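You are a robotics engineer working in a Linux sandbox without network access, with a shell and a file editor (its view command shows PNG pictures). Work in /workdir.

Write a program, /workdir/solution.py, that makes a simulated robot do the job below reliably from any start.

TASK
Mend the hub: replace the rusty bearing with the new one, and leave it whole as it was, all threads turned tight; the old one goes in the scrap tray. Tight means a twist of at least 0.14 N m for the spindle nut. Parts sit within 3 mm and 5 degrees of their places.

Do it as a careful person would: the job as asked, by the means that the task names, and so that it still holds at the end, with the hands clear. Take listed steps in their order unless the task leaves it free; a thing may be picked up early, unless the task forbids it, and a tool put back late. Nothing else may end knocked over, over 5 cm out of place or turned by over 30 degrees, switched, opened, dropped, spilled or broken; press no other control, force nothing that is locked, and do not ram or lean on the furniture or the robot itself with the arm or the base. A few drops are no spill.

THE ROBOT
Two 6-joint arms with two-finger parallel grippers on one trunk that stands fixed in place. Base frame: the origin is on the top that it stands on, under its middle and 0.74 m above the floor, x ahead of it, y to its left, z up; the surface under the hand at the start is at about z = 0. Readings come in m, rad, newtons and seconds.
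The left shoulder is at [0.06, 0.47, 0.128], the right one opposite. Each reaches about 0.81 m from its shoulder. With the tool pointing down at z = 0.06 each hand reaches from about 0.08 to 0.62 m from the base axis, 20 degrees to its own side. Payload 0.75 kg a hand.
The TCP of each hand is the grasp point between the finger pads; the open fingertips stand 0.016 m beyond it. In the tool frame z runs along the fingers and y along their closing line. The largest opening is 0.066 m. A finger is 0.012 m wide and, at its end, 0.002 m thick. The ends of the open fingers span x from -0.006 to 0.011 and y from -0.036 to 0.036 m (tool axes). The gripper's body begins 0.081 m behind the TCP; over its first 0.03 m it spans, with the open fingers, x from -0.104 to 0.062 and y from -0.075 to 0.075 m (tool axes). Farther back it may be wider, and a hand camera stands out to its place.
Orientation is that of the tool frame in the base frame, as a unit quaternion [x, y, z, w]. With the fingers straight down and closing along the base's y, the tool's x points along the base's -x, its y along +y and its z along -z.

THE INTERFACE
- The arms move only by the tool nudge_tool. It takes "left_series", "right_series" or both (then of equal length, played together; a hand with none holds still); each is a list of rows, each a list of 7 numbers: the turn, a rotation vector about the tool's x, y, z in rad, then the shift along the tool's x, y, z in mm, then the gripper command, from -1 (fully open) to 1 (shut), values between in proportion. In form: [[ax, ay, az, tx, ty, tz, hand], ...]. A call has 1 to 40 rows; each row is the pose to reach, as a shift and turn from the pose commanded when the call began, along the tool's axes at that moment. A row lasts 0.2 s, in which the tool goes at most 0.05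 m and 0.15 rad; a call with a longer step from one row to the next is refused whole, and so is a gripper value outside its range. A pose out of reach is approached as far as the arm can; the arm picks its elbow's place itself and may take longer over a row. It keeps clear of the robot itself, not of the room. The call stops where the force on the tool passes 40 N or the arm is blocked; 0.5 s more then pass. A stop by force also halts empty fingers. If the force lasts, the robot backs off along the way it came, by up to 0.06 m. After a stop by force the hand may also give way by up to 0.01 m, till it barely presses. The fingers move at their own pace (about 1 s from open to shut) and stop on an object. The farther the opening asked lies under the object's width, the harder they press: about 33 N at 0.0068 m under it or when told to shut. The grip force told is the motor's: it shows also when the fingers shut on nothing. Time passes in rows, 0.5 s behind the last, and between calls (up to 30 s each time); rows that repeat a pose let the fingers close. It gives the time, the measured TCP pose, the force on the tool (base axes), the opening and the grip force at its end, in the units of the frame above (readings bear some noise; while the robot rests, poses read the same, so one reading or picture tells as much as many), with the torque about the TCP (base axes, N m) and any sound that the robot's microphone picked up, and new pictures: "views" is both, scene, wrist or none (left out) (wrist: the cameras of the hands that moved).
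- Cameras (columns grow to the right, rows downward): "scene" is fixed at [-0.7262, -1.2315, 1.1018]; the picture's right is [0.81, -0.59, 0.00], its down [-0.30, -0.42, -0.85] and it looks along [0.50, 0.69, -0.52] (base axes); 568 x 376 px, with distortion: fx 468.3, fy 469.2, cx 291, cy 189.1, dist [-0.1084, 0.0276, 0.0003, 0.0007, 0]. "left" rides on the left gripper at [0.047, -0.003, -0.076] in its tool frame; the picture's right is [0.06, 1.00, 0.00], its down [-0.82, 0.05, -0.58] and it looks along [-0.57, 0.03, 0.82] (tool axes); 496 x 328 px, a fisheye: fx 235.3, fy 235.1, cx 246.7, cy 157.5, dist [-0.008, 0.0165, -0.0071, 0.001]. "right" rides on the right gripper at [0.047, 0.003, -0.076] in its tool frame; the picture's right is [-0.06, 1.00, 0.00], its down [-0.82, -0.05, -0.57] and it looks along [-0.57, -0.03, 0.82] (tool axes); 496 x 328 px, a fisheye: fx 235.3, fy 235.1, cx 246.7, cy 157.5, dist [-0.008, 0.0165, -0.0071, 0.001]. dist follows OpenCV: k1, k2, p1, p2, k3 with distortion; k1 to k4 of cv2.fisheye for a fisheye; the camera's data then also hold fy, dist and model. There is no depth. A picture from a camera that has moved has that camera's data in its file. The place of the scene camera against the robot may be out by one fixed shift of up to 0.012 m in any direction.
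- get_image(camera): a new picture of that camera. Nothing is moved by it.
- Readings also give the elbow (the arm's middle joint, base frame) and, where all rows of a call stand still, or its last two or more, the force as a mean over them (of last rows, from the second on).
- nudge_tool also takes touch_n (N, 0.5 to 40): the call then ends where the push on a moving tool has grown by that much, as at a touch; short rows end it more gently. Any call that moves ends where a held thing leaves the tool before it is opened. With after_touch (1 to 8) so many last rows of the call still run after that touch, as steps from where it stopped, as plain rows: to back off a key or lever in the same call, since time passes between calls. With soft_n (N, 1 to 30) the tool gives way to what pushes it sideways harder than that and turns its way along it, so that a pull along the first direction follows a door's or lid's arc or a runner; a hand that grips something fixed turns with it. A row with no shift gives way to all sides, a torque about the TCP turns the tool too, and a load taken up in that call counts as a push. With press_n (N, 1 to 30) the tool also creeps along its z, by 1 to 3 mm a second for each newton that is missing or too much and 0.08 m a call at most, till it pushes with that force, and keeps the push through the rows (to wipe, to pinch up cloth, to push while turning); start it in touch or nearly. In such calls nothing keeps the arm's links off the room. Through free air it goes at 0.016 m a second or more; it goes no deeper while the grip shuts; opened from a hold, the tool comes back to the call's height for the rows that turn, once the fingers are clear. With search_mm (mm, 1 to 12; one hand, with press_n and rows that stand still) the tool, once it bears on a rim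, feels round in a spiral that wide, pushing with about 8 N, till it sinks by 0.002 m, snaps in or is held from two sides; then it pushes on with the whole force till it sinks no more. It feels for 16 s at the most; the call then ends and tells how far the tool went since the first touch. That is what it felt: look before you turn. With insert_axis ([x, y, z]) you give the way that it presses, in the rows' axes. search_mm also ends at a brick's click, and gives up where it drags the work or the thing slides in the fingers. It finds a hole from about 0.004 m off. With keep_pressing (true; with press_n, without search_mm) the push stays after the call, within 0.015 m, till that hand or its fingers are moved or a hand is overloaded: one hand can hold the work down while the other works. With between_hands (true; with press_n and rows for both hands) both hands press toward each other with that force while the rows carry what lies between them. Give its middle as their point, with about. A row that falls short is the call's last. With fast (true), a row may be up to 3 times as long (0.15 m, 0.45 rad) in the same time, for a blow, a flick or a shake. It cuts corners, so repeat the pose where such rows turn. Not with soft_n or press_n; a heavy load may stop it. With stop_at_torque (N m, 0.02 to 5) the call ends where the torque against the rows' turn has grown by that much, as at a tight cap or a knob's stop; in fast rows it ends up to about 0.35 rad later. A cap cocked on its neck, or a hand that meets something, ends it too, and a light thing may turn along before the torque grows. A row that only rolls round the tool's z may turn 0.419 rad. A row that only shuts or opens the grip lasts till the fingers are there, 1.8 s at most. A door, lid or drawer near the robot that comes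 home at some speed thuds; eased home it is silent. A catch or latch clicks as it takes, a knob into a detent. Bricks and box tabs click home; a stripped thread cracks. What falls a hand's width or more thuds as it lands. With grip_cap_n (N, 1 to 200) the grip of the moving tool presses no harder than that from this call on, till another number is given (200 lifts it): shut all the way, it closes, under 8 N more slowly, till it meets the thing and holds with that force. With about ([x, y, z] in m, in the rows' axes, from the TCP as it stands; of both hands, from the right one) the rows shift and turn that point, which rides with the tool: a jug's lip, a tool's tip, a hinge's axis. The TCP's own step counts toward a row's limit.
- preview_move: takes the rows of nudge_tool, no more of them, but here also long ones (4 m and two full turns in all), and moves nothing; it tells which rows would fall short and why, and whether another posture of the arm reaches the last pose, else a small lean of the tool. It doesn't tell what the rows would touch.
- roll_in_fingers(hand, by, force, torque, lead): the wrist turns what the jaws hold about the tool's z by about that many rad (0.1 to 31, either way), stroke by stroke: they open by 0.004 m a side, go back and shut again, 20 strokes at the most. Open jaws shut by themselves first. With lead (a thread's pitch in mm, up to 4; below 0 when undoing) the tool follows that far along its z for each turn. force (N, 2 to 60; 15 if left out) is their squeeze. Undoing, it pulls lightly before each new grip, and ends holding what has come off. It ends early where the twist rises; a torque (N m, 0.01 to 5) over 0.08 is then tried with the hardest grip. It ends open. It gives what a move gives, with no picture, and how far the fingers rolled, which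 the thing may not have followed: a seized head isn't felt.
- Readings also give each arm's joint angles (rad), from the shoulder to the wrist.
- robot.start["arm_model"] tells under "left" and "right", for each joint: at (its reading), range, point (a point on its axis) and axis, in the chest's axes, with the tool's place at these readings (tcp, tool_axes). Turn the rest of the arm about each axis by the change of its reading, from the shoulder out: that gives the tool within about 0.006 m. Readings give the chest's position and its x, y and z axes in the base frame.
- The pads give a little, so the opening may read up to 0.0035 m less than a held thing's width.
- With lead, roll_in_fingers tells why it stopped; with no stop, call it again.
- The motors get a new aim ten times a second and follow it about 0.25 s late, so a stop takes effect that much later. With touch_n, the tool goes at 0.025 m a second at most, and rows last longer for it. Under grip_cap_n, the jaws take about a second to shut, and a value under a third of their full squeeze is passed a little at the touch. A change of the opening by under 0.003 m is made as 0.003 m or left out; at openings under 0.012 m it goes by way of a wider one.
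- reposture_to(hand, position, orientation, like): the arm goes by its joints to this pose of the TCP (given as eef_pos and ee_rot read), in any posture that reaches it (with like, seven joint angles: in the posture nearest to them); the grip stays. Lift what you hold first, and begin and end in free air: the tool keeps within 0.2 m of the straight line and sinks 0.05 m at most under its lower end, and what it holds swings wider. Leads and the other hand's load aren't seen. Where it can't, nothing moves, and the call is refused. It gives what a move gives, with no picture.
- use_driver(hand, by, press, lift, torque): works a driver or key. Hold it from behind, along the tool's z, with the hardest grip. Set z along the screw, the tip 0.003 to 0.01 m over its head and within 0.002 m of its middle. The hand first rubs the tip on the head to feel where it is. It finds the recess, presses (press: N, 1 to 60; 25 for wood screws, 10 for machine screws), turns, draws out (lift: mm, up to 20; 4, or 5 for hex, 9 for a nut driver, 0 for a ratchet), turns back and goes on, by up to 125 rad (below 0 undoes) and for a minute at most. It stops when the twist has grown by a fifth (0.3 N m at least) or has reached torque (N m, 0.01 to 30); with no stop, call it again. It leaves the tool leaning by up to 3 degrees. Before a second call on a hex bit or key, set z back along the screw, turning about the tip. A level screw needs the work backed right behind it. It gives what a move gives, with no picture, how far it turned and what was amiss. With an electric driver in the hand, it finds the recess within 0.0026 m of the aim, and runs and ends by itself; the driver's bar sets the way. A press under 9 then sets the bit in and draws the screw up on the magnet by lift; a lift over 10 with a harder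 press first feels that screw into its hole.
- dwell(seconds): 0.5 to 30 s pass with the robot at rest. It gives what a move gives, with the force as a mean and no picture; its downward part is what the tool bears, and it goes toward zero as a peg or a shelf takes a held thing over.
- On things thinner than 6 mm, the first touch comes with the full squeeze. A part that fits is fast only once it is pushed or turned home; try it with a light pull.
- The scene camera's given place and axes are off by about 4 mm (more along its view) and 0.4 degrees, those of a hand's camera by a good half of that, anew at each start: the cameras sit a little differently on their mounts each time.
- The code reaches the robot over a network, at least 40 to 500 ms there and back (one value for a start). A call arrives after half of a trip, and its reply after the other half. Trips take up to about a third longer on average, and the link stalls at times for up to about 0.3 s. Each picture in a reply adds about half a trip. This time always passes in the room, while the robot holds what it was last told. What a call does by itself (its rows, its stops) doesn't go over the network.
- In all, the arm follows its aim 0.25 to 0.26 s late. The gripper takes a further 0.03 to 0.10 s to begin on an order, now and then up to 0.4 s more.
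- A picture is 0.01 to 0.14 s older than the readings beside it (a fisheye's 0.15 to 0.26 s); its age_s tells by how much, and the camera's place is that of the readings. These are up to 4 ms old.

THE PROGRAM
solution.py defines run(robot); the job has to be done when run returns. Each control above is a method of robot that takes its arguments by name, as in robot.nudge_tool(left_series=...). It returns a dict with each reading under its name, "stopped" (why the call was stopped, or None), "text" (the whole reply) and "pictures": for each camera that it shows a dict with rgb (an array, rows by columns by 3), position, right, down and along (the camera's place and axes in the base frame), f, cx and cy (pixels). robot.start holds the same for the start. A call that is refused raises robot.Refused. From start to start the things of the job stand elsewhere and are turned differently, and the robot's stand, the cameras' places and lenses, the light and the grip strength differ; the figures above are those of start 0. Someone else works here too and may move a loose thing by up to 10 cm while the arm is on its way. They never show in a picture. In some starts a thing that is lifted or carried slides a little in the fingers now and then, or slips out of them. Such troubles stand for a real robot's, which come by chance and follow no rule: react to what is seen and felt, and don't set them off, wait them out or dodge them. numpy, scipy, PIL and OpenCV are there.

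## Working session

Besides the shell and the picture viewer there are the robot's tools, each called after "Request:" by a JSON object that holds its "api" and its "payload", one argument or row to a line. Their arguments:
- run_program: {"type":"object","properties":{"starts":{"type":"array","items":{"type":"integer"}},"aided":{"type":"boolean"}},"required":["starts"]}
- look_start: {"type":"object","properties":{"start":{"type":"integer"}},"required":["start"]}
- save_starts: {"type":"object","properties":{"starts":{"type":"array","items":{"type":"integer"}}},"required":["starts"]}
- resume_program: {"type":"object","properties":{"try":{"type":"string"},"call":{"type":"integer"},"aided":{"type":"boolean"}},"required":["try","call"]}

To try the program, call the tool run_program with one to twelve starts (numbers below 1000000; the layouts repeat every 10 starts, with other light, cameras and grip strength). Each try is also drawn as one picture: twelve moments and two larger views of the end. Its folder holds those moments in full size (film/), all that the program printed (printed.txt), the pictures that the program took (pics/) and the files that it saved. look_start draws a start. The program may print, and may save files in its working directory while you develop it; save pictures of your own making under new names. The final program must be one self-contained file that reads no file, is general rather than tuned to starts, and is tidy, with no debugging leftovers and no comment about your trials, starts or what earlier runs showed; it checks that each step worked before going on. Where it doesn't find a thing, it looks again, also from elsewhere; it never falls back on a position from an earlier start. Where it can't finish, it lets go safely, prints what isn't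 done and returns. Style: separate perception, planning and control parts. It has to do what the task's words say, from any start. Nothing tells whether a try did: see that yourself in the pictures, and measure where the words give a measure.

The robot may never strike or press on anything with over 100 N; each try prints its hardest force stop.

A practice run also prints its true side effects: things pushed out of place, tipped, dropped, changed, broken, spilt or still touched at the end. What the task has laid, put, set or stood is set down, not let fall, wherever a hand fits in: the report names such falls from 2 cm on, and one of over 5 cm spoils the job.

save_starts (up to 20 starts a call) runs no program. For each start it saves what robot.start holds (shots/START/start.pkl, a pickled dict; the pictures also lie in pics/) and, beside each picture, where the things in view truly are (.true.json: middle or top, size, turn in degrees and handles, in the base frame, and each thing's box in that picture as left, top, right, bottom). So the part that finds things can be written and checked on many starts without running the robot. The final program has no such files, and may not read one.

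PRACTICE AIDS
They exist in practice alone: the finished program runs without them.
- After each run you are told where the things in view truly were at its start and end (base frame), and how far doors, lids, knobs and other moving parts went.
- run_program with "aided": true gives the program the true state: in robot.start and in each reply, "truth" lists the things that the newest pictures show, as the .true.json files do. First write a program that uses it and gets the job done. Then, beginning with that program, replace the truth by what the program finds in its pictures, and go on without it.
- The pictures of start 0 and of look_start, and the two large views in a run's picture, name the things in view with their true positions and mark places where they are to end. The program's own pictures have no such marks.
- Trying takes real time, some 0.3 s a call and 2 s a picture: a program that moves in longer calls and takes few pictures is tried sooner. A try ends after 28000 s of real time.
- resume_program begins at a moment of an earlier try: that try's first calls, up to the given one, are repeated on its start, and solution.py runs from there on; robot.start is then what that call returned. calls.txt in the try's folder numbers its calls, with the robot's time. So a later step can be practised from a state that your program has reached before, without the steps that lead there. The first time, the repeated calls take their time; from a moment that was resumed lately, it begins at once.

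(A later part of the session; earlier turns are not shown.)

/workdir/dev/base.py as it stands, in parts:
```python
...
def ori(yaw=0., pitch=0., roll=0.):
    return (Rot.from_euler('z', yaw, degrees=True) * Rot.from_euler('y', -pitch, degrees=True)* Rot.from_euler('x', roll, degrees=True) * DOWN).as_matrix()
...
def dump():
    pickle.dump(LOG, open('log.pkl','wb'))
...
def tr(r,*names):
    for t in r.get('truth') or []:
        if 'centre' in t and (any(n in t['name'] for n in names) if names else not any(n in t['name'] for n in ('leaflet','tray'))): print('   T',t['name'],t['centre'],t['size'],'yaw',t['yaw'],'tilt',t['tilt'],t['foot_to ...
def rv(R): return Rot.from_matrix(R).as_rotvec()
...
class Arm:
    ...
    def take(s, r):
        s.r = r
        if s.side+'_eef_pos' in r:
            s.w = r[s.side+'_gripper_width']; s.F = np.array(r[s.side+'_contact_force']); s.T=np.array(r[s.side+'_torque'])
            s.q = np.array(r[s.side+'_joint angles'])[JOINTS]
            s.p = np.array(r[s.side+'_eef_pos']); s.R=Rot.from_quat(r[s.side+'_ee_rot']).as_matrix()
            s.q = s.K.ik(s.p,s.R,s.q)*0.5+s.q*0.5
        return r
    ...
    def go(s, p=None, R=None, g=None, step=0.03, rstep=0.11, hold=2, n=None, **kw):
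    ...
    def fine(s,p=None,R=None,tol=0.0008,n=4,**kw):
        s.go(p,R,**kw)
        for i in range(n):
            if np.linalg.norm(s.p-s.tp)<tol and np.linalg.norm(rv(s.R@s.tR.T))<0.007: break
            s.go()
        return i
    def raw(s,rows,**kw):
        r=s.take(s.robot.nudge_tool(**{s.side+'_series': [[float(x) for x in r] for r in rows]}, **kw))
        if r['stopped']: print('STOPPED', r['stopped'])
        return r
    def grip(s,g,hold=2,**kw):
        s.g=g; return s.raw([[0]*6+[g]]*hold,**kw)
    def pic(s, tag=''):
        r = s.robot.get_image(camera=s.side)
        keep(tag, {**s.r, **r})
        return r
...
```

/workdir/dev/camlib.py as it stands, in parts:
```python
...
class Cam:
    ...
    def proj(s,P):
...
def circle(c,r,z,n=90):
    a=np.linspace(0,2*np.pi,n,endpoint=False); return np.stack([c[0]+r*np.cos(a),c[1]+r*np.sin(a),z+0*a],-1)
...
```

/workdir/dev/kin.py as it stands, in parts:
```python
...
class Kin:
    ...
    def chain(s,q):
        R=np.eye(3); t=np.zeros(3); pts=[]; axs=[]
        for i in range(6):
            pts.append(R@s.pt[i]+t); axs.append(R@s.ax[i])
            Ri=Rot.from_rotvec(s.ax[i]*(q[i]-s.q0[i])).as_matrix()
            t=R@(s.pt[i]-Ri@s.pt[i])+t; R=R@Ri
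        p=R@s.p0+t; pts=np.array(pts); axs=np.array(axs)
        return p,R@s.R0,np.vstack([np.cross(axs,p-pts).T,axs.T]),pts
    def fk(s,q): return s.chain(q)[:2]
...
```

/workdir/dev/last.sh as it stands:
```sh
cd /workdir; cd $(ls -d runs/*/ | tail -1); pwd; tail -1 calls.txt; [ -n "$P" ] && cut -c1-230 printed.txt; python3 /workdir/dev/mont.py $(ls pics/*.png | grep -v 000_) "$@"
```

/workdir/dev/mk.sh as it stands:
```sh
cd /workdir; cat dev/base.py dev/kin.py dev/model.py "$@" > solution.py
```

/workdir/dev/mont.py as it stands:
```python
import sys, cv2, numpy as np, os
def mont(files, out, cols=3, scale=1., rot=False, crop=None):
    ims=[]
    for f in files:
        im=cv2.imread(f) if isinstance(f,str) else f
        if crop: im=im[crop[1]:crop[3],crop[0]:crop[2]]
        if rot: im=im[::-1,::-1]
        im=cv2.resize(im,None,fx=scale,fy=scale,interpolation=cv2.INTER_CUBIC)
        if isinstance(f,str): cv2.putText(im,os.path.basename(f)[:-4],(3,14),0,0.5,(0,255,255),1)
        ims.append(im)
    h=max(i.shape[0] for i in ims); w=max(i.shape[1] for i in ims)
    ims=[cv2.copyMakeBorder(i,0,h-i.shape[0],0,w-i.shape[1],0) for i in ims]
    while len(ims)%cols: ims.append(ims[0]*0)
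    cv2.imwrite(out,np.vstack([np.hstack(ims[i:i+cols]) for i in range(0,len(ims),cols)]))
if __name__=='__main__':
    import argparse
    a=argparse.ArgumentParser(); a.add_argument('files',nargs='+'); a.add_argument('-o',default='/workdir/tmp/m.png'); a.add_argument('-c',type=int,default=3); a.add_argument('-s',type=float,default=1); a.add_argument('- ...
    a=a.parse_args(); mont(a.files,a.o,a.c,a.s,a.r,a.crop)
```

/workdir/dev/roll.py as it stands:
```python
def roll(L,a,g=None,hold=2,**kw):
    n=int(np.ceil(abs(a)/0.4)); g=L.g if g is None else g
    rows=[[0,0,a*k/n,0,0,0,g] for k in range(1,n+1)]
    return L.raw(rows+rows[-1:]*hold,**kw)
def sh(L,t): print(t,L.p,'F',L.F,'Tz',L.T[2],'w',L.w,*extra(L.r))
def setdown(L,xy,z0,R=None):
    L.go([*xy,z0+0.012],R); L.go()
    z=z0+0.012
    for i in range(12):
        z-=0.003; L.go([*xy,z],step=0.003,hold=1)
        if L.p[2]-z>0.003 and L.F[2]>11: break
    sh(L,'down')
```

```bash
cd /workdir; sh dev/last.sh -c 4 -s 1.6 --crop 100 0 400 230;  head -12 $(ls -d runs/*/ | tail -1)/printed.txt
```

```text
/workdir/runs/012_start0
169 275.7 s get_image
down [0.1801 0.1694 0.0215] F [-0.4  2.3 13.5] Tz -0.01 w 0.0276
   T spindle nut [0.183, 0.165, 0.008] [0.029, 0.033, 0.016] yaw -163.0 tilt 0 [0.0, 0.016]
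 l p [0.1359 0.0519 0.1074] err [-0.1  0.4 -0.6] [ 0.1 -0.1 -0. ] F [-0.6  1.8 -6.7] T [-0.37  0.01  0.02] w 0.0656 0.1
 l p [0.1354 0.0515 0.1082] err [-0.6  0.   0.2] [ 0.1 -0.4  0.1] F [ 0.9 -2.8 -1.4] T [-0.21  0.19 -0.01] w 0.0548 33.2
 l p [0.1362 0.0529 0.1131] err [ 0.2  1.4 -6.9] [ 0.8  0.6 -0.2] F [ -0.2   2.3 -17.5] T [-0.41 -0.02  0.01] w 0.052 28.5
   T four-stud hub [0.14, 0.051, 0.077] [0.126, 0.126, 0.072] yaw -97.0 tilt 3 [0.038, 0.117]
   T small outer bearing [0.14, 0.05, 0.099] [0.038, 0.038, 0.016] yaw -97.0 tilt 2 [0.09, 0.108]
   T spindle washer [0.14, 0.05, 0.109] [0.033, 0.031, 0.003] yaw -97.0 tilt 2 [0.107, 0.111]
 l p [0.1354 0.0529 0.1332] err [ -0.6   1.4 -16.8] [2.1 0.3 0.1] F [  1.3  -2.8 -22.1] T [-0.4   0.1   0.01] w 0.052 28.6
   T four-stud hub [0.14, 0.051, 0.097] [0.126, 0.126, 0.072] yaw -97.0 tilt 3 [0.057, 0.138]
   T small outer bearing [0.139, 0.05, 0.119] [0.038, 0.038, 0.016] yaw -97.0 tilt 3 [0.11, 0.129]
   T spindle washer [0.141, 0.048, 0.129] [0.033, 0.031, 0.003] yaw -97.0 tilt 3 [0.126, 0.132]
```

View /workdir/tmp/m.png

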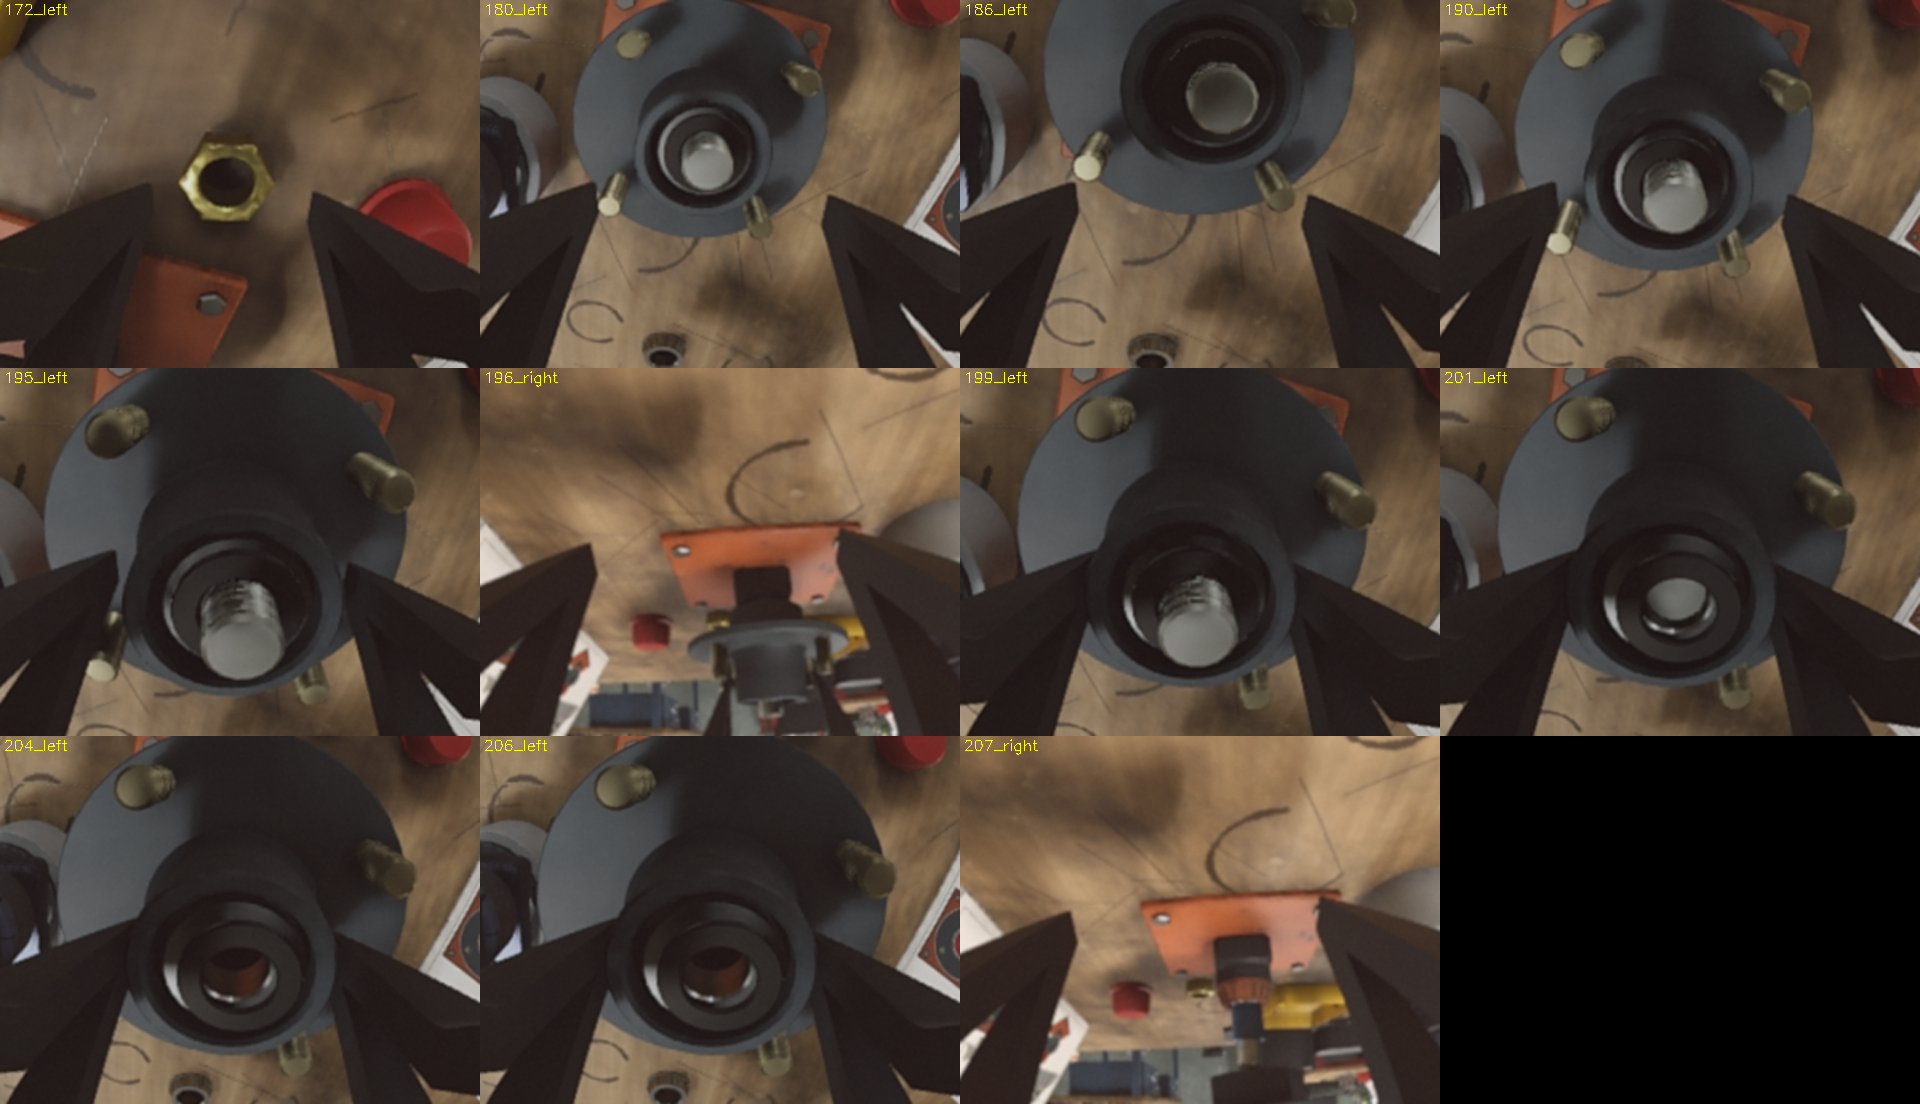

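```bash
cd /workdir
tail -14 runs/012_start0/calls.txt
cat > dev/e9.py <<'EOF'
def run(robot):
    L = Arm(robot,'left'); L.g=1.
    z0=L.p[2]; c=0
    def mv(d,step=4):
        nonlocal c
        n=int(np.ceil(abs(d)/step)); rows=[[0,0,0,0,0,-d*k/n,1] for k in range(1,n+1)]
        r=L.raw(rows+rows[-1:]*2); c+=d
        print('cmd',c,'lag',round(c-(L.p[2]-z0)*1000,1),L.p,'F',L.F,'q',L.q[[1,2,4]])
    for d in [5]*6+[10,10,20,20,20,-5,-5,-5,-5,-5,-5,5,5,5,5,5,5]: mv(d)
    dump()
EOF
sh dev/mk.sh dev/roll.py dev/e9.py
```

```text
156 258.6 s nudge_tool
157 260.0 s nudge_tool
158 260.3 s get_image
159 260.7 s get_image
160 262.3 s nudge_tool
161 264.1 s nudge_tool
162 264.4 s get_image
163 267.8 s nudge_tool
164 268.0 s get_image
165 272.8 s nudge_tool
166 273.0 s get_image
167 275.0 s nudge_tool
168 275.3 s get_image
169 275.7 s get_image
```

Request:
{"api": "resume_program", "payload": {
  "try": "runs/012_start0",
  "call": 160,
  "aided": true
}}

```text
start 0: the program ran to its end; ended at 301 s after 23 calls; force stops 0; side effects: hub body is still touched; picture: runs/013_start0/film.png
truly, at the start (base frame, m): new bearing middle [0.151, -0.19, 0.008], turned 143.0 degrees; four-stud hub middle [0.14, 0.05, 0.076], turned -90.0 degrees; red grease cap middle [0.14, 0.05, 0.125], turned -90.0 degrees; scrap tray top [0.054, 0.26, 0.004], turned -103.0 degrees; hub leaflet middle [0.447, 0.123, 0.133], turned -99.0 degrees; scrap tray middle [0.054, 0.26, 0.014], turned -103.0 degrees
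truly, at the end (base frame, m): new bearing middle [0.151, -0.19, 0.008], turned 143.0 degrees; bearing spacer middle [0.14, 0.05, 0.075], turned -90.0 degrees; four-stud hub middle [0.139, 0.05, 0.164], turned -96.0 degrees; small outer bearing middle [0.138, 0.048, 0.186], turned -96.0 degrees; spindle washer middle [0.139, 0.046, 0.195], turned -95.0 degrees; spindle nut middle [0.183, 0.165, 0.008], turned -163.0 degrees; red grease cap middle [0.263, 0.167, 0.018], turned -97.0 degrees; rusty bearing middle [0.14, 0.05, 0.053], turned -94.0 degrees; scrap tray top [0.054, 0.26, 0.004], turned -103.0 degrees; scrap tray middle [0.054, 0.26, 0.014], turned -103.0 degrees; hub leaflet middle [0.447, 0.123, 0.133], turned -99.0 degrees
cmd 5 lag 3.5 [0.1363 0.0519 0.1097] F [ 0.2  6.2 -9. ] q [0.278  1.5997 1.2673]
cmd 10 lag 6.9 [0.1361 0.0523 0.1113] F [  1.6   1.5 -14.8] q [0.2783 1.5929 1.2786]
cmd 15 lag 9.7 [0.1361 0.0533 0.1135] F [  0.    5.1 -20.7] q [0.2775 1.5878 1.2918]
cmd 20 lag 11.1 [0.136  0.0532 0.1171] F [  0.5   2.9 -19.7] q [0.2778 1.5741 1.3096]
cmd 25 lag 13.7 [0.1358 0.053  0.1195] F [  0.7   1.4 -22. ] q [0.2779 1.5664 1.3202]
cmd 30 lag 15.4 [0.1359 0.0532 0.1228] F [  0.1   1.4 -23.3] q [0.2771 1.557  1.3349]
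cmd 40 lag 16.8 [0.136  0.0534 0.1314] F [ -0.1   2.2 -20.5] q [0.2755 1.5291 1.3738]
cmd 50 lag 19.4 [0.1358 0.0531 0.1388] F [  1.    0.3 -21. ] q [0.2741 1.5047 1.4045]
cmd 70 lag 23.6 [0.1347 0.0523 0.1546] F [  1.3  -3.1 -22.2] q [0.2725 1.4539 1.4663]
cmd 90 lag 24.3 [0.1351 0.0513 0.1739] F [  1.6  -3.3 -22.4] q [0.2697 1.394  1.5319]
cmd 110 lag 22.7 [0.1351 0.0499 0.1955] F [ -0.6  -1.8 -22. ] q [0.2669 1.3254 1.5985]
cmd 105 lag 18.6 [0.1354 0.049  0.1946] F [  3.1 -22.   -8.8] q [0.2671 1.3291 1.5905]
cmd 100 lag 17.5 [0.1353 0.0493 0.1907] F [  3.2 -20.6  -9.2] q [0.2647 1.3445 1.575 ]
cmd 95 lag 16.9 [0.135  0.0495 0.1863] F [  3.1 -19.3  -9.2] q [0.2642 1.3605 1.5581]
cmd 90 lag 14.8 [0.1353 0.0492 0.1834] F [  3.5 -18.7  -9.3] q [0.2631 1.3723 1.543 ]
cmd 85 lag 15.0 [0.1351 0.0499 0.1782] F [  3.4 -18.1  -9. ] q [0.2615 1.3914 1.5251]
cmd 80 lag 14.0 [0.135  0.0499 0.1742] F [  3.6 -16.7  -9.4] q [0.2601 1.4066 1.5083]
cmd 85 lag 18.4 [0.1346 0.0513 0.1748] F [ -0.7   1.7 -21.3] q [0.2604 1.4042 1.5181]
cmd 90 lag 19.8 [0.1346 0.0518 0.1784] F [  0.2   0.4 -21. ] q [0.259  1.3939 1.5328]
cmd 95 lag 19.1 [0.1346 0.0514 0.1841] F [ -0.3   1.3 -21.3] q [0.2579 1.3768 1.5475]
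cmd 100 lag 18.1 [0.1346 0.0511 0.1901] F [ -0.5   0.4 -21.2] q [0.2574 1.3583 1.5675]
cmd 105 lag 17.8 [0.1345 0.0509 0.1954] F [  0.7   1.7 -20.7] q [0.2564 1.3419 1.582 ]
cmd 110 lag 18.2 [0.1346 0.0508 0.2   ] F [  0.6   1.7 -20.9] q [0.2554 1.3262 1.5977]
```

```bash
cd /workdir
python3 - <<'EOF'
import json, numpy as np, cv2, sys
sys.path.insert(0,'dev')
from camlib import *
ims=[]
for s in range(10):
    d=pickle.load(open(f'shots/{s}/start.pkl','rb')); c=Cam(d['pictures']['scene'])
    xs=np.arange(0.6,-0.4,-0.0025); ys=np.arange(0.6,-0.6,-0.0025)
    X,Y=np.meshgrid(xs,ys,indexing='ij'); uv=c.proj(np.stack([X,Y,0*X],-1)).astype(np.float32)
    im=cv2.remap(c.rgb[:,:,::-1],uv[...,0],uv[...,1],cv2.INTER_CUBIC).copy()
    px=lambda x,y:(int((0.6-y)/0.0025),int((0.6-x)/0.0025))
    for t in json.load(open(f'shots/{s}/pics/000_scene.true.json'))['things']:
        if 'centre' in t:
            a=np.radians(t['yaw']); R=np.array([[np.cos(a),-np.sin(a)],[np.sin(a),np.cos(a)]])
            pts=[px(*(np.array(t['centre'][:2])+R@(np.array(t['size'][:2])/2*k))) for k in ([1,1],[1,-1],[-1,-1],[-1,1])]
            cv2.polylines(im,[np.array(pts)],True,(0,255,0),1)
    for y in (0.47,-0.47): cv2.circle(im,px(0.06,y),int(0.55/0.0025),(255,200,0),1)
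    cv2.putText(im,str(s),(5,20),0,0.7,(0,255,255),2); ims.append(im)
ims+= [ims[0]*0]*2
cv2.imwrite('tmp/m2.png',np.vstack([np.hstack(ims[i:i+4]) for i in (0,4,8)]))
EOF
cat > dev/e10.py <<'EOF'
def run(robot):
    L = Arm(robot,'left'); L.g=1.; R = Arm(robot,'right')
    def mv(d,step=0.01,hold=2):
        d=L.R.T@np.array(d); n=int(np.ceil(np.linalg.norm(d)/step)); rows=[[0,0,0,*(d*1000*k/n),L.g] for k in range(1,n+1)]
        L.raw(rows+rows[-1:]*hold); sh(L,'mv')
    mv([0,0,0.005]); mv([0.09,0.24,0.]); mv([0,0,-0.12]);  tr(L.pic(),'four','washer','outer')
    for i in range(12):
        mv([0,0,-0.004],0.002,1)
        if L.F[2]>3: break
    L.grip(-1); tr(L.pic(),'four','washer','outer'); L.go(L.p+[0,0,0.06],L.R,step=0.01); L.pic()
    L.go(L.p+[0,0,0.07]); L.fine([0.136,0.0515,0.2],ori(-80)); L.pic(); L.fine([0.136,0.0515,0.15]); L.pic()
    L.fine([0.136,0.0515,0.088]); L.pic(); R.fine([0.15,-0.13,0.08],ori(90,30)); tr(R.pic())
    dump()
EOF
sh dev/mk.sh dev/roll.py dev/e10.py; tail -1 runs/013_start0/calls.txt
```

```text
183 301.1 s nudge_tool
```

View /workdir/tmp/m2.png

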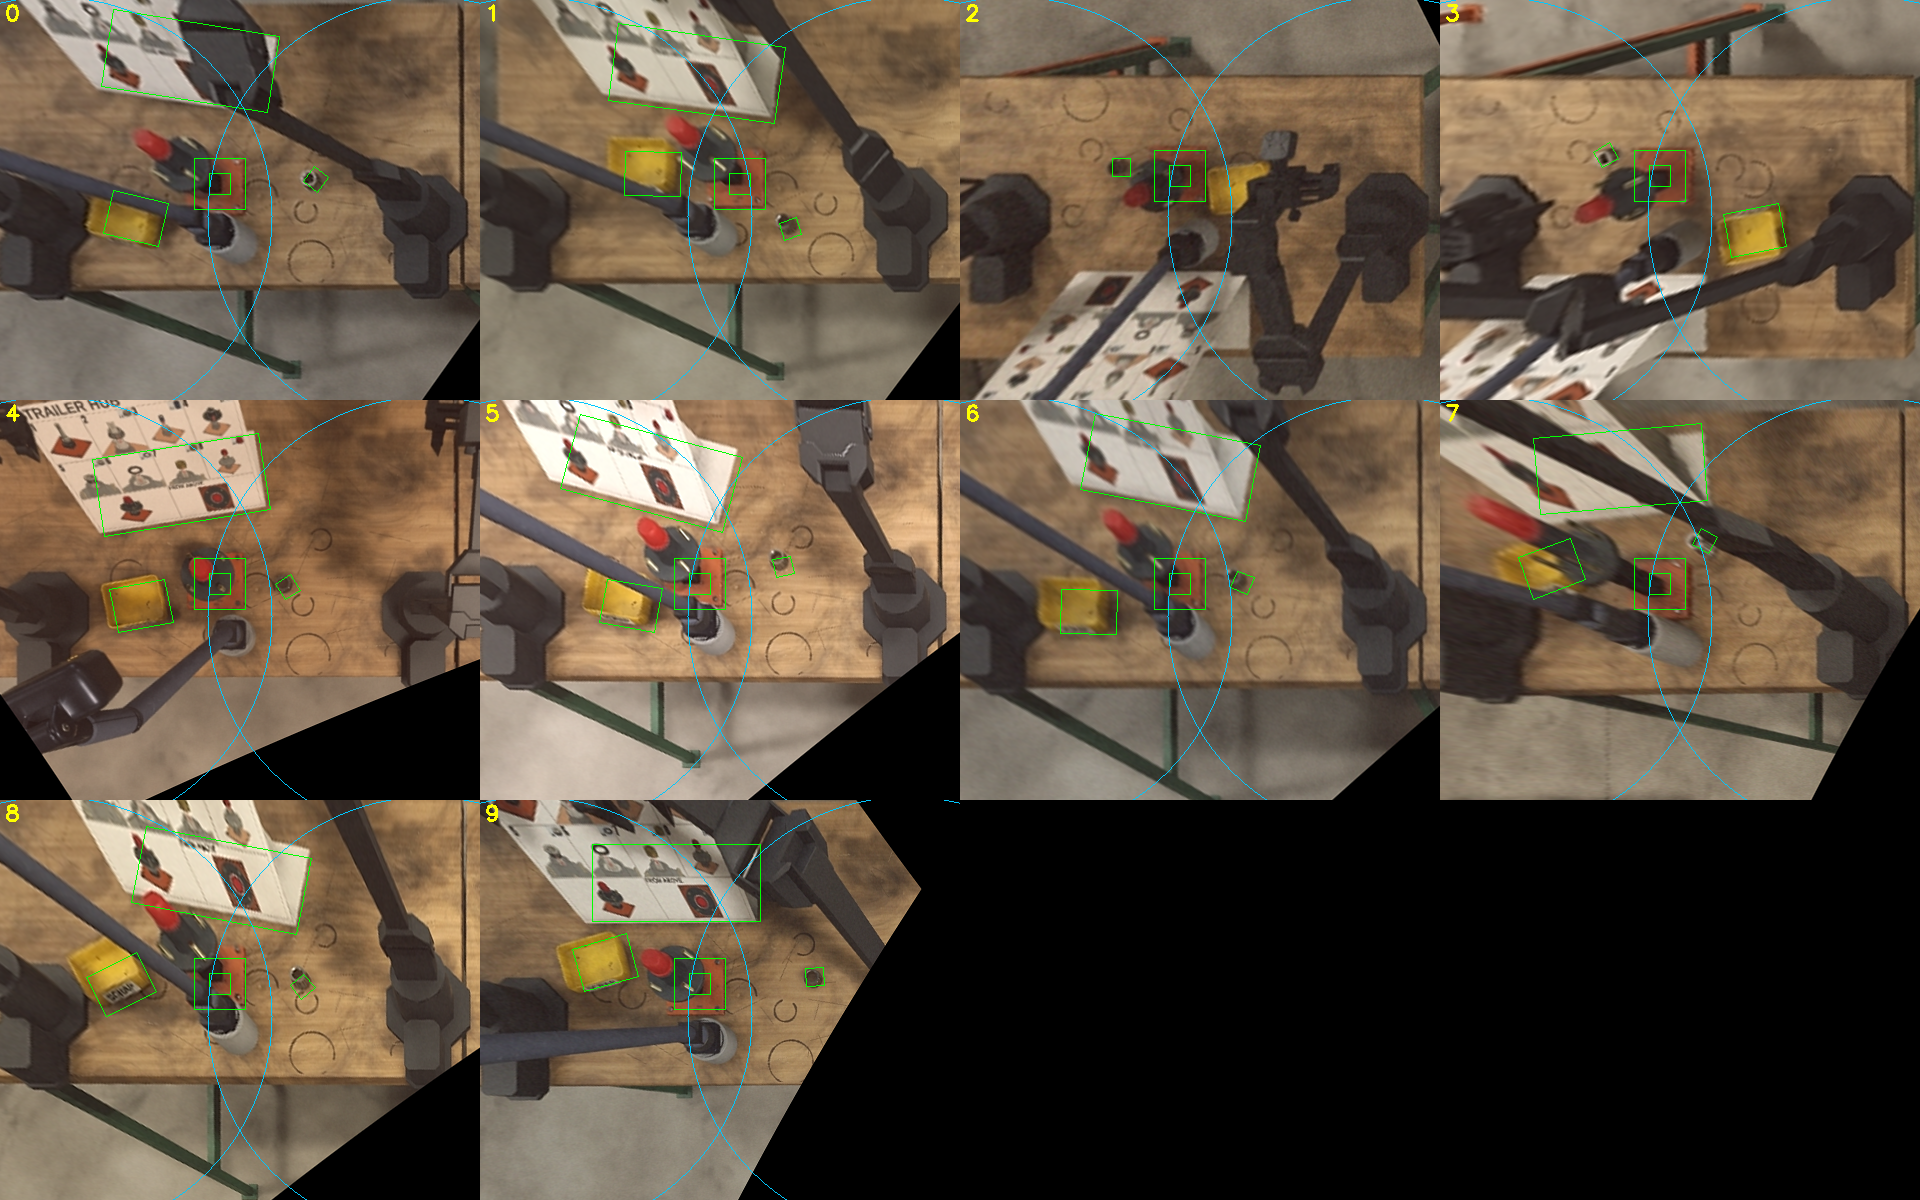

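Request:
{"api": "resume_program", "payload": {
  "try": "runs/013_start0",
  "call": 183,
  "aided": true
}}

```text
start 0: the program ran to its end; ended at 342 s after 31 calls; force stops 2, the hardest at 50 N; side effects: hub body is still touched; picture: runs/014_start0/film.png
truly, at the start (base frame, m): new bearing middle [0.151, -0.19, 0.008], turned 143.0 degrees; four-stud hub middle [0.14, 0.05, 0.076], turned -90.0 degrees; red grease cap middle [0.14, 0.05, 0.125], turned -90.0 degrees; scrap tray top [0.054, 0.26, 0.004], turned -103.0 degrees; hub leaflet middle [0.447, 0.123, 0.133], turned -99.0 degrees; scrap tray middle [0.054, 0.26, 0.014], turned -103.0 degrees
truly, at the end (base frame, m): new bearing middle [0.151, -0.19, 0.008], turned 143.0 degrees; bearing spacer middle [0.14, 0.05, 0.075], turned -92.0 degrees; four-stud hub middle [0.139, 0.05, 0.077], turned -96.0 degrees; small outer bearing middle [0.14, 0.055, 0.124], turned -102.0 degrees; spindle washer middle [0.126, 0.141, 0.002], turned -135.0 degrees; spindle nut middle [0.183, 0.165, 0.008], turned -163.0 degrees; red grease cap middle [0.263, 0.167, 0.018], turned -97.0 degrees; scrap tray top [0.054, 0.26, 0.004], turned -103.0 degrees; scrap tray middle [0.054, 0.26, 0.014], turned -103.0 degrees; hub leaflet middle [0.447, 0.123, 0.133], turned -99.0 degrees
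mv [0.1346 0.0512 0.2051] F [  0.2   2.5 -20.8] Tz 0.02 w 0.052
STOPPED stopped in row 5 (left hand): the force on the tool passed its limit at 40 N (the readings are from after the stop); the commanded pose is now the measured one
mv [0.1407 0.0692 0.1794] F [ -3.8  15.6 -19.5] Tz 0.02 w 0.052 stops so far: 1, the hardest at 40 N stopped in row 5 (left hand): the force on the tool passed its limit at 40 N (the readings are from after the stop); the commanded pose is now the measured one
STOPPED stopped in row 13 (left hand): the force on the tool passed its limit at 50 N (the readings are from after the stop); the commanded pose is now the measured one
mv [0.1374 0.0561 0.1077] F [-1.8  3.1 -0.1] Tz 0.01 w 0.052 stops so far: 2, the hardest at 50 N stopped in row 13 (left hand): the force on the tool passed its limit at 50 N (the readings are from after the stop); the commanded pose is now the measured one
   T four-stud hub [0.141, 0.05, 0.076] [0.126, 0.126, 0.072] yaw -97.0 tilt 1 [0.039, 0.114]
   T small outer bearing [0.14, 0.055, 0.124] [0.038, 0.038, 0.016] yaw -102.0 tilt 36 [0.105, 0.144]
   T spindle washer [0.126, 0.141, 0.002] [0.033, 0.031, 0.003] yaw -135.0 tilt 0 [0.0, 0.003]
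mv [0.1374 0.0561 0.1077] F [ 0.7 -3.   9.4] Tz -0.07 w 0.052 stops so far: 2, the hardest at 50 N
   T four-stud hub [0.14, 0.05, 0.076] [0.126, 0.126, 0.072] yaw -97.0 tilt 1 [0.039, 0.114]
   T small outer bearing [0.14, 0.055, 0.124] [0.038, 0.038, 0.016] yaw -102.0 tilt 36 [0.105, 0.144]
   T spindle washer [0.126, 0.141, 0.002] [0.033, 0.031, 0.003] yaw -135.0 tilt 0 [0.0, 0.003]
   T new bearing [0.151, -0.19, 0.008] [0.045, 0.045, 0.016] yaw 143.0 tilt 0 [0.0, 0.016]
   T bearing spacer [0.14, 0.05, 0.075] [0.025, 0.025, 0.028] yaw -92.0 tilt 0 [0.061, 0.09]
   T four-stud hub [0.139, 0.05, 0.077] [0.126, 0.126, 0.072] yaw -96.0 tilt 3 [0.037, 0.117]
   T small outer bearing [0.14, 0.055, 0.124] [0.038, 0.038, 0.016] yaw -102.0 tilt 36 [0.105, 0.144]
   T spindle washer [0.126, 0.141, 0.002] [0.033, 0.031, 0.003] yaw -135.0 tilt 0 [0.0, 0.003]
   T spindle nut [0.183, 0.165, 0.008] [0.029, 0.033, 0.016] yaw -163.0 tilt 0 [0.0, 0.016]
   T red grease cap [0.263, 0.167, 0.018] [0.051, 0.051, 0.035] yaw -97.0 tilt 0 [0.0, 0.035]
```

```bash
cd /workdir; sh dev/last.sh -c 4 -s 1.6 --crop 100 0 400 230;  head -6 $(ls -d runs/*/ | tail -1)/printed.txt
```

```text
/workdir/runs/014_start0
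214 342.0 s get_image
mv [0.1346 0.0512 0.2051] F [  0.2   2.5 -20.8] Tz 0.02 w 0.052
STOPPED stopped in row 5 (left hand): the force on the tool passed its limit at 40 N (the readings are from after the stop); the commanded pose is now the measured one
mv [0.1407 0.0692 0.1794] F [ -3.8  15.6 -19.5] Tz 0.02 w 0.052 stops so far: 1, the hardest at 40 N stopped in row 5 (left hand): the force on the tool passed its limit at 40 N (the readings are from after the stop); the commanded pose is now the measured one
STOPPED stopped in row 13 (left hand): the force on the tool passed its limit at 50 N (the readings are from after the stop); the commanded pose is now the measured one
mv [0.1374 0.0561 0.1077] F [-1.8  3.1 -0.1] Tz 0.01 w 0.052 stops so far: 2, the hardest at 50 N stopped in row 13 (left hand): the force on the tool passed its limit at 50 N (the readings are from after the stop); the commanded pose is now the measured one
   T four-stud hub [0.141, 0.05, 0.076] [0.126, 0.126, 0.072] yaw -97.0 tilt 1 [0.039, 0.114]
```

View /workdir/tmp/m.png

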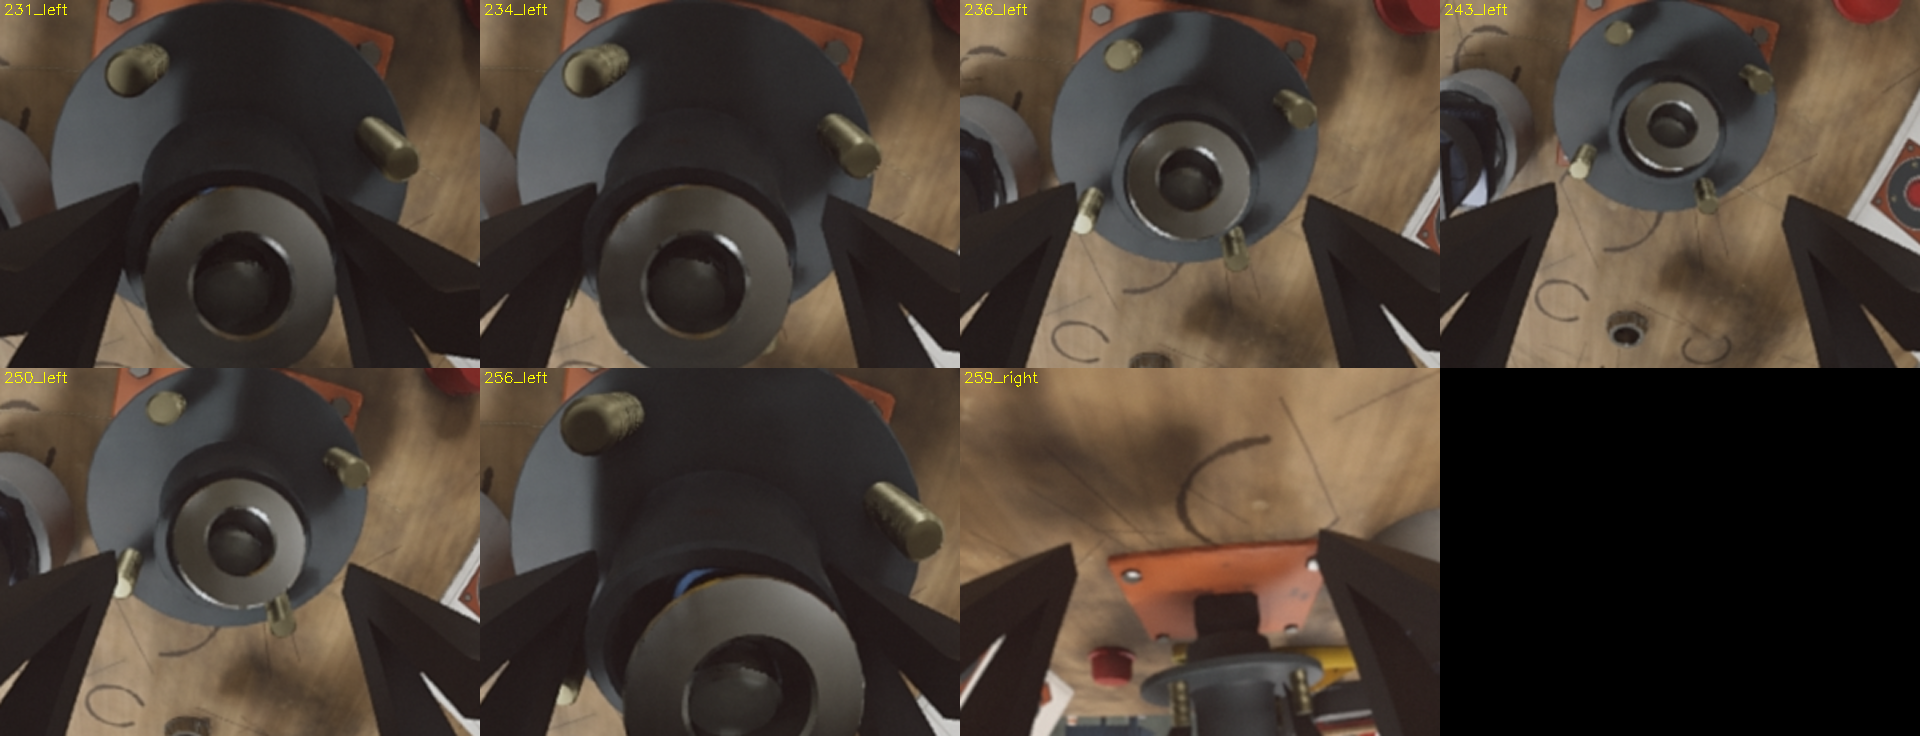

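```bash
cd /workdir; cat > dev/e10.py <<'EOF'
def run(robot):
    L = Arm(robot,'left'); L.g=1.; R = Arm(robot,'right')
    def mv(d,step=0.003,hold=1):
        dd=d; d=L.R.T@np.array(d); n=int(np.ceil(np.linalg.norm(d)/step)); rows=[[0,0,0,*(d*1000*k/n),L.g] for k in range(1,n+1)]
        p=L.p.copy(); r=L.raw(rows+rows[-1:]*hold); print(dd,'moved',((L.p-p)*1000).round(1),L.p,'F',L.F,'q',L.q[[0,1,2,4]])
        if r['stopped']: raise SystemExit
    try:
        mv([0,0,0.04]);
        for i in range(6): mv([0,0.015,0])
        mv([0.02,0.04,0],0.004); mv([0.03,0.06,0],0.006); mv([0.03,0,0],0.006); mv([-0.03,0,0],0.006)
        for i in range(3): mv([0,-0.015,0])
        mv([0.04,0.09,0.],0.005)
        tr(L.pic(),'four','washer','outer')
        mv([0,0,-0.08],0.006);mv([0,0,0.04],0.006);mv([0,0,0.04],0.01)
    except SystemExit: pass
    dump()
EOF
sh dev/mk.sh dev/roll.py dev/e10.py
```

```text
(no output)
```

Request:
{"api": "resume_program", "payload": {
  "try": "runs/013_start0",
  "call": 183,
  "aided": true
}}

```text
start 0: the program ran to its end; ended at 308 s after 3 calls; force stops 1, the hardest at 40 N; side effects: hub body is still touched; picture: runs/015_start0/film.png
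truly, at the start (base frame, m): new bearing middle [0.151, -0.19, 0.008], turned 143.0 degrees; four-stud hub middle [0.14, 0.05, 0.076], turned -90.0 degrees; red grease cap middle [0.14, 0.05, 0.125], turned -90.0 degrees; scrap tray top [0.054, 0.26, 0.004], turned -103.0 degrees; hub leaflet middle [0.447, 0.123, 0.133], turned -99.0 degrees; scrap tray middle [0.054, 0.26, 0.014], turned -103.0 degrees
truly, at the end (base frame, m): new bearing middle [0.151, -0.19, 0.008], turned 143.0 degrees; bearing spacer middle [0.14, 0.05, 0.075], turned -90.0 degrees; four-stud hub middle [0.139, 0.065, 0.18], turned -96.0 degrees; small outer bearing middle [0.138, 0.062, 0.202], turned -96.0 degrees; spindle washer middle [0.139, 0.059, 0.211], turned -95.0 degrees; spindle nut middle [0.183, 0.165, 0.008], turned -163.0 degrees; red grease cap middle [0.263, 0.167, 0.018], turned -97.0 degrees; rusty bearing middle [0.14, 0.05, 0.053], turned -94.0 degrees; scrap tray top [0.054, 0.26, 0.004], turned -103.0 degrees; scrap tray middle [0.054, 0.26, 0.014], turned -103.0 degrees; hub leaflet middle [0.447, 0.123, 0.133], turned -99.0 degrees
[0, 0, 0.04] moved [-0.3  0.7 46.8] [0.1342 0.0518 0.247 ] F [ -1.4   9.2 -22.1] q [1.396  0.2536 1.1722 1.7411]
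[0, 0.015, 0] moved [  0.    7.9 -19.2] [0.1342 0.0597 0.2278] F [  4.8 -35.   -6.3] q [1.3922 0.2504 1.2433 1.7189]
STOPPED stopped in row 4 (left hand): the force on the tool passed its limit at 40 N (the readings are from after the stop); the commanded pose is now the measured one
[0, 0.015, 0] moved [  0.6   4.  -11.6] [0.1348 0.0637 0.2162] F [ -2.7  10.7 -15.7] q [1.3889 0.253  1.2791 1.7069]
```

```bash
cd /workdir; head -6 $(ls -d runs/*/ | tail -1)/printed.txt
```

```text
[0, 0, 0.04] moved [-0.3  0.7 46.8] [0.1342 0.0518 0.247 ] F [ -1.4   9.2 -22.1] q [1.396  0.2536 1.1722 1.7411]
[0, 0.015, 0] moved [  0.    7.9 -19.2] [0.1342 0.0597 0.2278] F [  4.8 -35.   -6.3] q [1.3922 0.2504 1.2433 1.7189]
STOPPED stopped in row 4 (left hand): the force on the tool passed its limit at 40 N (the readings are from after the stop); the commanded pose is now the measured one
[0, 0.015, 0] moved [  0.6   4.  -11.6] [0.1348 0.0637 0.2162] F [ -2.7  10.7 -15.7] q [1.3889 0.253  1.2791 1.7069]
```

```bash
cd /workdir; cat > dev/e10.py <<'EOF'
def run(robot):
    L = Arm(robot,'left'); L.g=1.
    def tau():
        p,R,J,pts=L.K.chain(L.q); w=pts[4]; out=[]
        for i in (1,2):
            ax=J[3:,i]; out.append(np.cross(ax,w-pts[i])@L.F+ax@L.T)
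        return np.round(out,1)
    def mv(dq,n=2,hold=2):
        q=L.q.copy(); p0,R0=L.K.fk(q); rows=[]
        for k in range(1,n+1):
            p,R=L.K.fk(q+np.array(dq)/1000*k/n); rows.append([*rv(R0.T@R),*(R0.T@(p-p0)*1000),1])
        r=L.raw(rows+rows[-1:]*hold); print(dq,'moved',((L.q-q)*1000).round(0),L.p,'F',L.F,'tau',tau())
        if r['stopped']: raise SystemExit
    try:
        mv([0,0,-60,0,60,0],6)
        for i in range(8): mv([0,-10,0,0,10,0])
        L.take(robot.dwell(seconds=5)); print(L.q,L.F)
        for i in range(12): mv([0,10,-10,0,0,0])
    except SystemExit: pass
    dump()
EOF
sh dev/mk.sh dev/roll.py dev/e10.py
```

```text
(no output)
```

Request:
{"api": "resume_program", "payload": {
  "try": "runs/013_start0",
  "call": 183,
  "aided": true
}}

```text
start 0: the program ran to its end; ended at 341 s after 22 calls; force stops 0; side effects: hub body is still touched; picture: runs/016_start0/film.png
truly, at the start (base frame, m): new bearing middle [0.151, -0.19, 0.008], turned 143.0 degrees; four-stud hub middle [0.14, 0.05, 0.076], turned -90.0 degrees; red grease cap middle [0.14, 0.05, 0.125], turned -90.0 degrees; scrap tray top [0.054, 0.26, 0.004], turned -103.0 degrees; hub leaflet middle [0.447, 0.123, 0.133], turned -99.0 degrees; scrap tray middle [0.054, 0.26, 0.014], turned -103.0 degrees
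truly, at the end (base frame, m): new bearing middle [0.151, -0.19, 0.008], turned 143.0 degrees; bearing spacer middle [0.14, 0.05, 0.075], turned -90.0 degrees; four-stud hub middle [0.138, 0.045, 0.218], turned -95.0 degrees; small outer bearing middle [0.138, 0.045, 0.24], turned -95.0 degrees; spindle washer middle [0.138, 0.043, 0.25], turned -95.0 degrees; spindle nut middle [0.183, 0.165, 0.008], turned -163.0 degrees; red grease cap middle [0.263, 0.167, 0.018], turned -97.0 degrees; rusty bearing middle [0.14, 0.05, 0.053], turned -94.0 degrees; scrap tray top [0.054, 0.26, 0.004], turned -103.0 degrees; scrap tray middle [0.054, 0.26, 0.014], turned -103.0 degrees; hub leaflet middle [0.447, 0.123, 0.133], turned -99.0 degrees
0, 0, 60, 0] moved [  1.  -1. -63.   0.  62.   0.] [0.1343 0.0512 0.2192] F [ -0.2   4.2 -21.4] tau [7.6 5.9]
[0, -10, 0, 0, 10, 0] moved [ 2. -2.  1. -0.  8.  0.] [0.1333 0.0527 0.2202] F [  1.2  -6.1 -17.6] tau [9. 5.]
[0, -10, 0, 0, 10, 0] moved [-0. -1. -3.  0. 11. -0.] [0.133  0.0546 0.2213] F [  1.7  -6.6 -19.5] tau [10.   5.5]
[0, -10, 0, 0, 10, 0] moved [  0. -11.  -0.  -1.   9.   0.] [0.1326 0.057  0.2261] F [  1.5  -9.8 -16.9] tau [9.8 4.9]
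[0, -10, 0, 0, 10, 0] moved [ -0. -12.  -2.   1.  11.  -0.] [0.132  0.0602 0.2315] F [  1.5 -10.8 -15.9] tau [9.7 4.6]
[0, -10, 0, 0, 10, 0] moved [ -1. -11.  -0.  -1.  10.   0.] [0.1316 0.0632 0.2362] F [  2.4 -10.8 -15.4] tau [9.5 4.5]
[0, -10, 0, 0, 10, 0] moved [  0. -10.  -1.   0.  10.   0.] [0.131  0.0661 0.2407] F [  2.8 -11.  -15.2] tau [9.5 4.5]
[0, -10, 0, 0, 10, 0] moved [ -0. -12.  -0.  -0.  13.  -0.] [0.1304 0.0701 0.2456] F [  2.2 -10.6 -16.2] tau [9.8 4.8]
[0, -10, 0, 0, 10, 0] moved [  1. -12.  -0.   0.   6.  -0.] [0.13   0.0726 0.2503] F [  3.  -14.6 -12.1] tau [9.4 3.8]
[ 1.3974  0.182   1.2574 -0.0012  1.7402 -0.0019] [  2.6 -10.5 -14.9]
[0, 10, -10, 0, 0, 0] moved [-0. -1. -6.  0.  3.  0.] [0.1297 0.0731 0.2541] F [ -0.8   1.7 -21.1] tau [7.8 5.9]
[0, 10, -10, 0, 0, 0] moved [ 0. -1. -7. -0. -1.  0.] [0.1298 0.0722 0.2566] F [ -1.9   7.2 -22.4] tau [6.5 6.1]
[0, 10, -10, 0, 0, 0] moved [ 0.  0. -9.  1. -0. -1.] [0.1301 0.0705 0.2594] F [ -2.4  11.  -21.9] tau [5.  5.7]
[0, 10, -10, 0, 0, 0] moved [ -1.  -0. -13.   1.   1.  -0.] [0.1307 0.0688 0.2633] F [ -3.   16.1 -23.1] tau [3.6 5.7]
[0, 10, -10, 0, 0, 0] moved [  1.   5. -11.  -1.   1.  -0.] [0.1308 0.0665 0.2643] F [ -2.6  16.8 -24.1] tau [3.8 5.9]
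[0, 10, -10, 0, 0, 0] moved [ -1.  11. -13.   0.   1.  -0.] [0.1314 0.0636 0.2634] F [ -4.1  17.9 -23.5] tau [3.2 5.6]
[0, 10, -10, 0, 0, 0] moved [ 0. 10. -7. -0.  1.  1.] [0.1319 0.0613 0.261 ] F [ -3.4  17.  -22.8] tau [3.6 5.8]
[0, 10, -10, 0, 0, 0] moved [  0.  13. -17.  -1.   1.   0.] [0.1327 0.0574 0.2609] F [ -3.6  18.7 -23.5] tau [3.1 5.5]
[0, 10, -10, 0, 0, 0] moved [-0. 10. -8.  1.  1. -0.] [0.133  0.0552 0.2591] F [ -3.6  17.8 -22.3] tau [3.3 5.6]
[0, 10, -10, 0, 0, 0] moved [-0.  9. -8. -0. -1. -0.] [0.1335 0.0527 0.2576] F [ -3.2  17.2 -22.5] tau [3.7 5.6]
[0, 10, -10, 0, 0, 0] moved [ 0.  7. -7.  0. -1.  0.] [0.1338 0.0506 0.2563] F [ -3.   17.5 -22.8] tau [3.9 5.8]
[0, 10, -10, 0, 0, 0] moved [ 1. 10. -8.  0. -1.  0.] [0.1341 0.0479 0.2545] F [ -3.7  17.1 -20.9] tau [3.3 5.3]
```

```bash
cd /workdir; head -9 $(ls -d runs/*/ | tail -1)/printed.txt
```

```text
[0, 0, -60, 0, 60, 0] moved [  1.  -1. -63.   0.  62.   0.] [0.1343 0.0512 0.2192] F [ -0.2   4.2 -21.4] tau [7.6 5.9]
[0, -10, 0, 0, 10, 0] moved [ 2. -2.  1. -0.  8.  0.] [0.1333 0.0527 0.2202] F [  1.2  -6.1 -17.6] tau [9. 5.]
[0, -10, 0, 0, 10, 0] moved [-0. -1. -3.  0. 11. -0.] [0.133  0.0546 0.2213] F [  1.7  -6.6 -19.5] tau [10.   5.5]
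[0, -10, 0, 0, 10, 0] moved [  0. -11.  -0.  -1.   9.   0.] [0.1326 0.057  0.2261] F [  1.5  -9.8 -16.9] tau [9.8 4.9]
[0, -10, 0, 0, 10, 0] moved [ -0. -12.  -2.   1.  11.  -0.] [0.132  0.0602 0.2315] F [  1.5 -10.8 -15.9] tau [9.7 4.6]
[0, -10, 0, 0, 10, 0] moved [ -1. -11.  -0.  -1.  10.   0.] [0.1316 0.0632 0.2362] F [  2.4 -10.8 -15.4] tau [9.5 4.5]
[0, -10, 0, 0, 10, 0] moved [  0. -10.  -1.   0.  10.   0.] [0.131  0.0661 0.2407] F [  2.8 -11.  -15.2] tau [9.5 4.5]
[0, -10, 0, 0, 10, 0] moved [ -0. -12.  -0.  -0.  13.  -0.] [0.1304 0.0701 0.2456] F [  2.2 -10.6 -16.2] tau [9.8 4.8]
[0, -10, 0, 0, 10, 0] moved [  1. -12.  -0.   0.   6.  -0.] [0.13   0.0726 0.2503] F [  3.  -14.6 -12.1] tau [9.4 3.8]
```

```bash
cd /workdir; python3 - <<'EOF'
s=open('dev/e10.py').read()
a=s.index("    try:"); 
s=s[:a]+'''    try:
        mv([0,0,-60,0,60,0],6)
        for i in range(10): mv([0,-8,12,0,-4,0],1,2)
        mv([0,-60,90,0,-30,0],6)
    except SystemExit: pass
    dump()
'''
s=s.replace("'tau',tau())","'T',L.T,'tau',tau())").replace("print(dq,'moved'","print('moved'")
open('dev/e10.py','w').write(s)
EOF
sh dev/mk.sh dev/roll.py dev/e10.py
```

```text
(no output)
```

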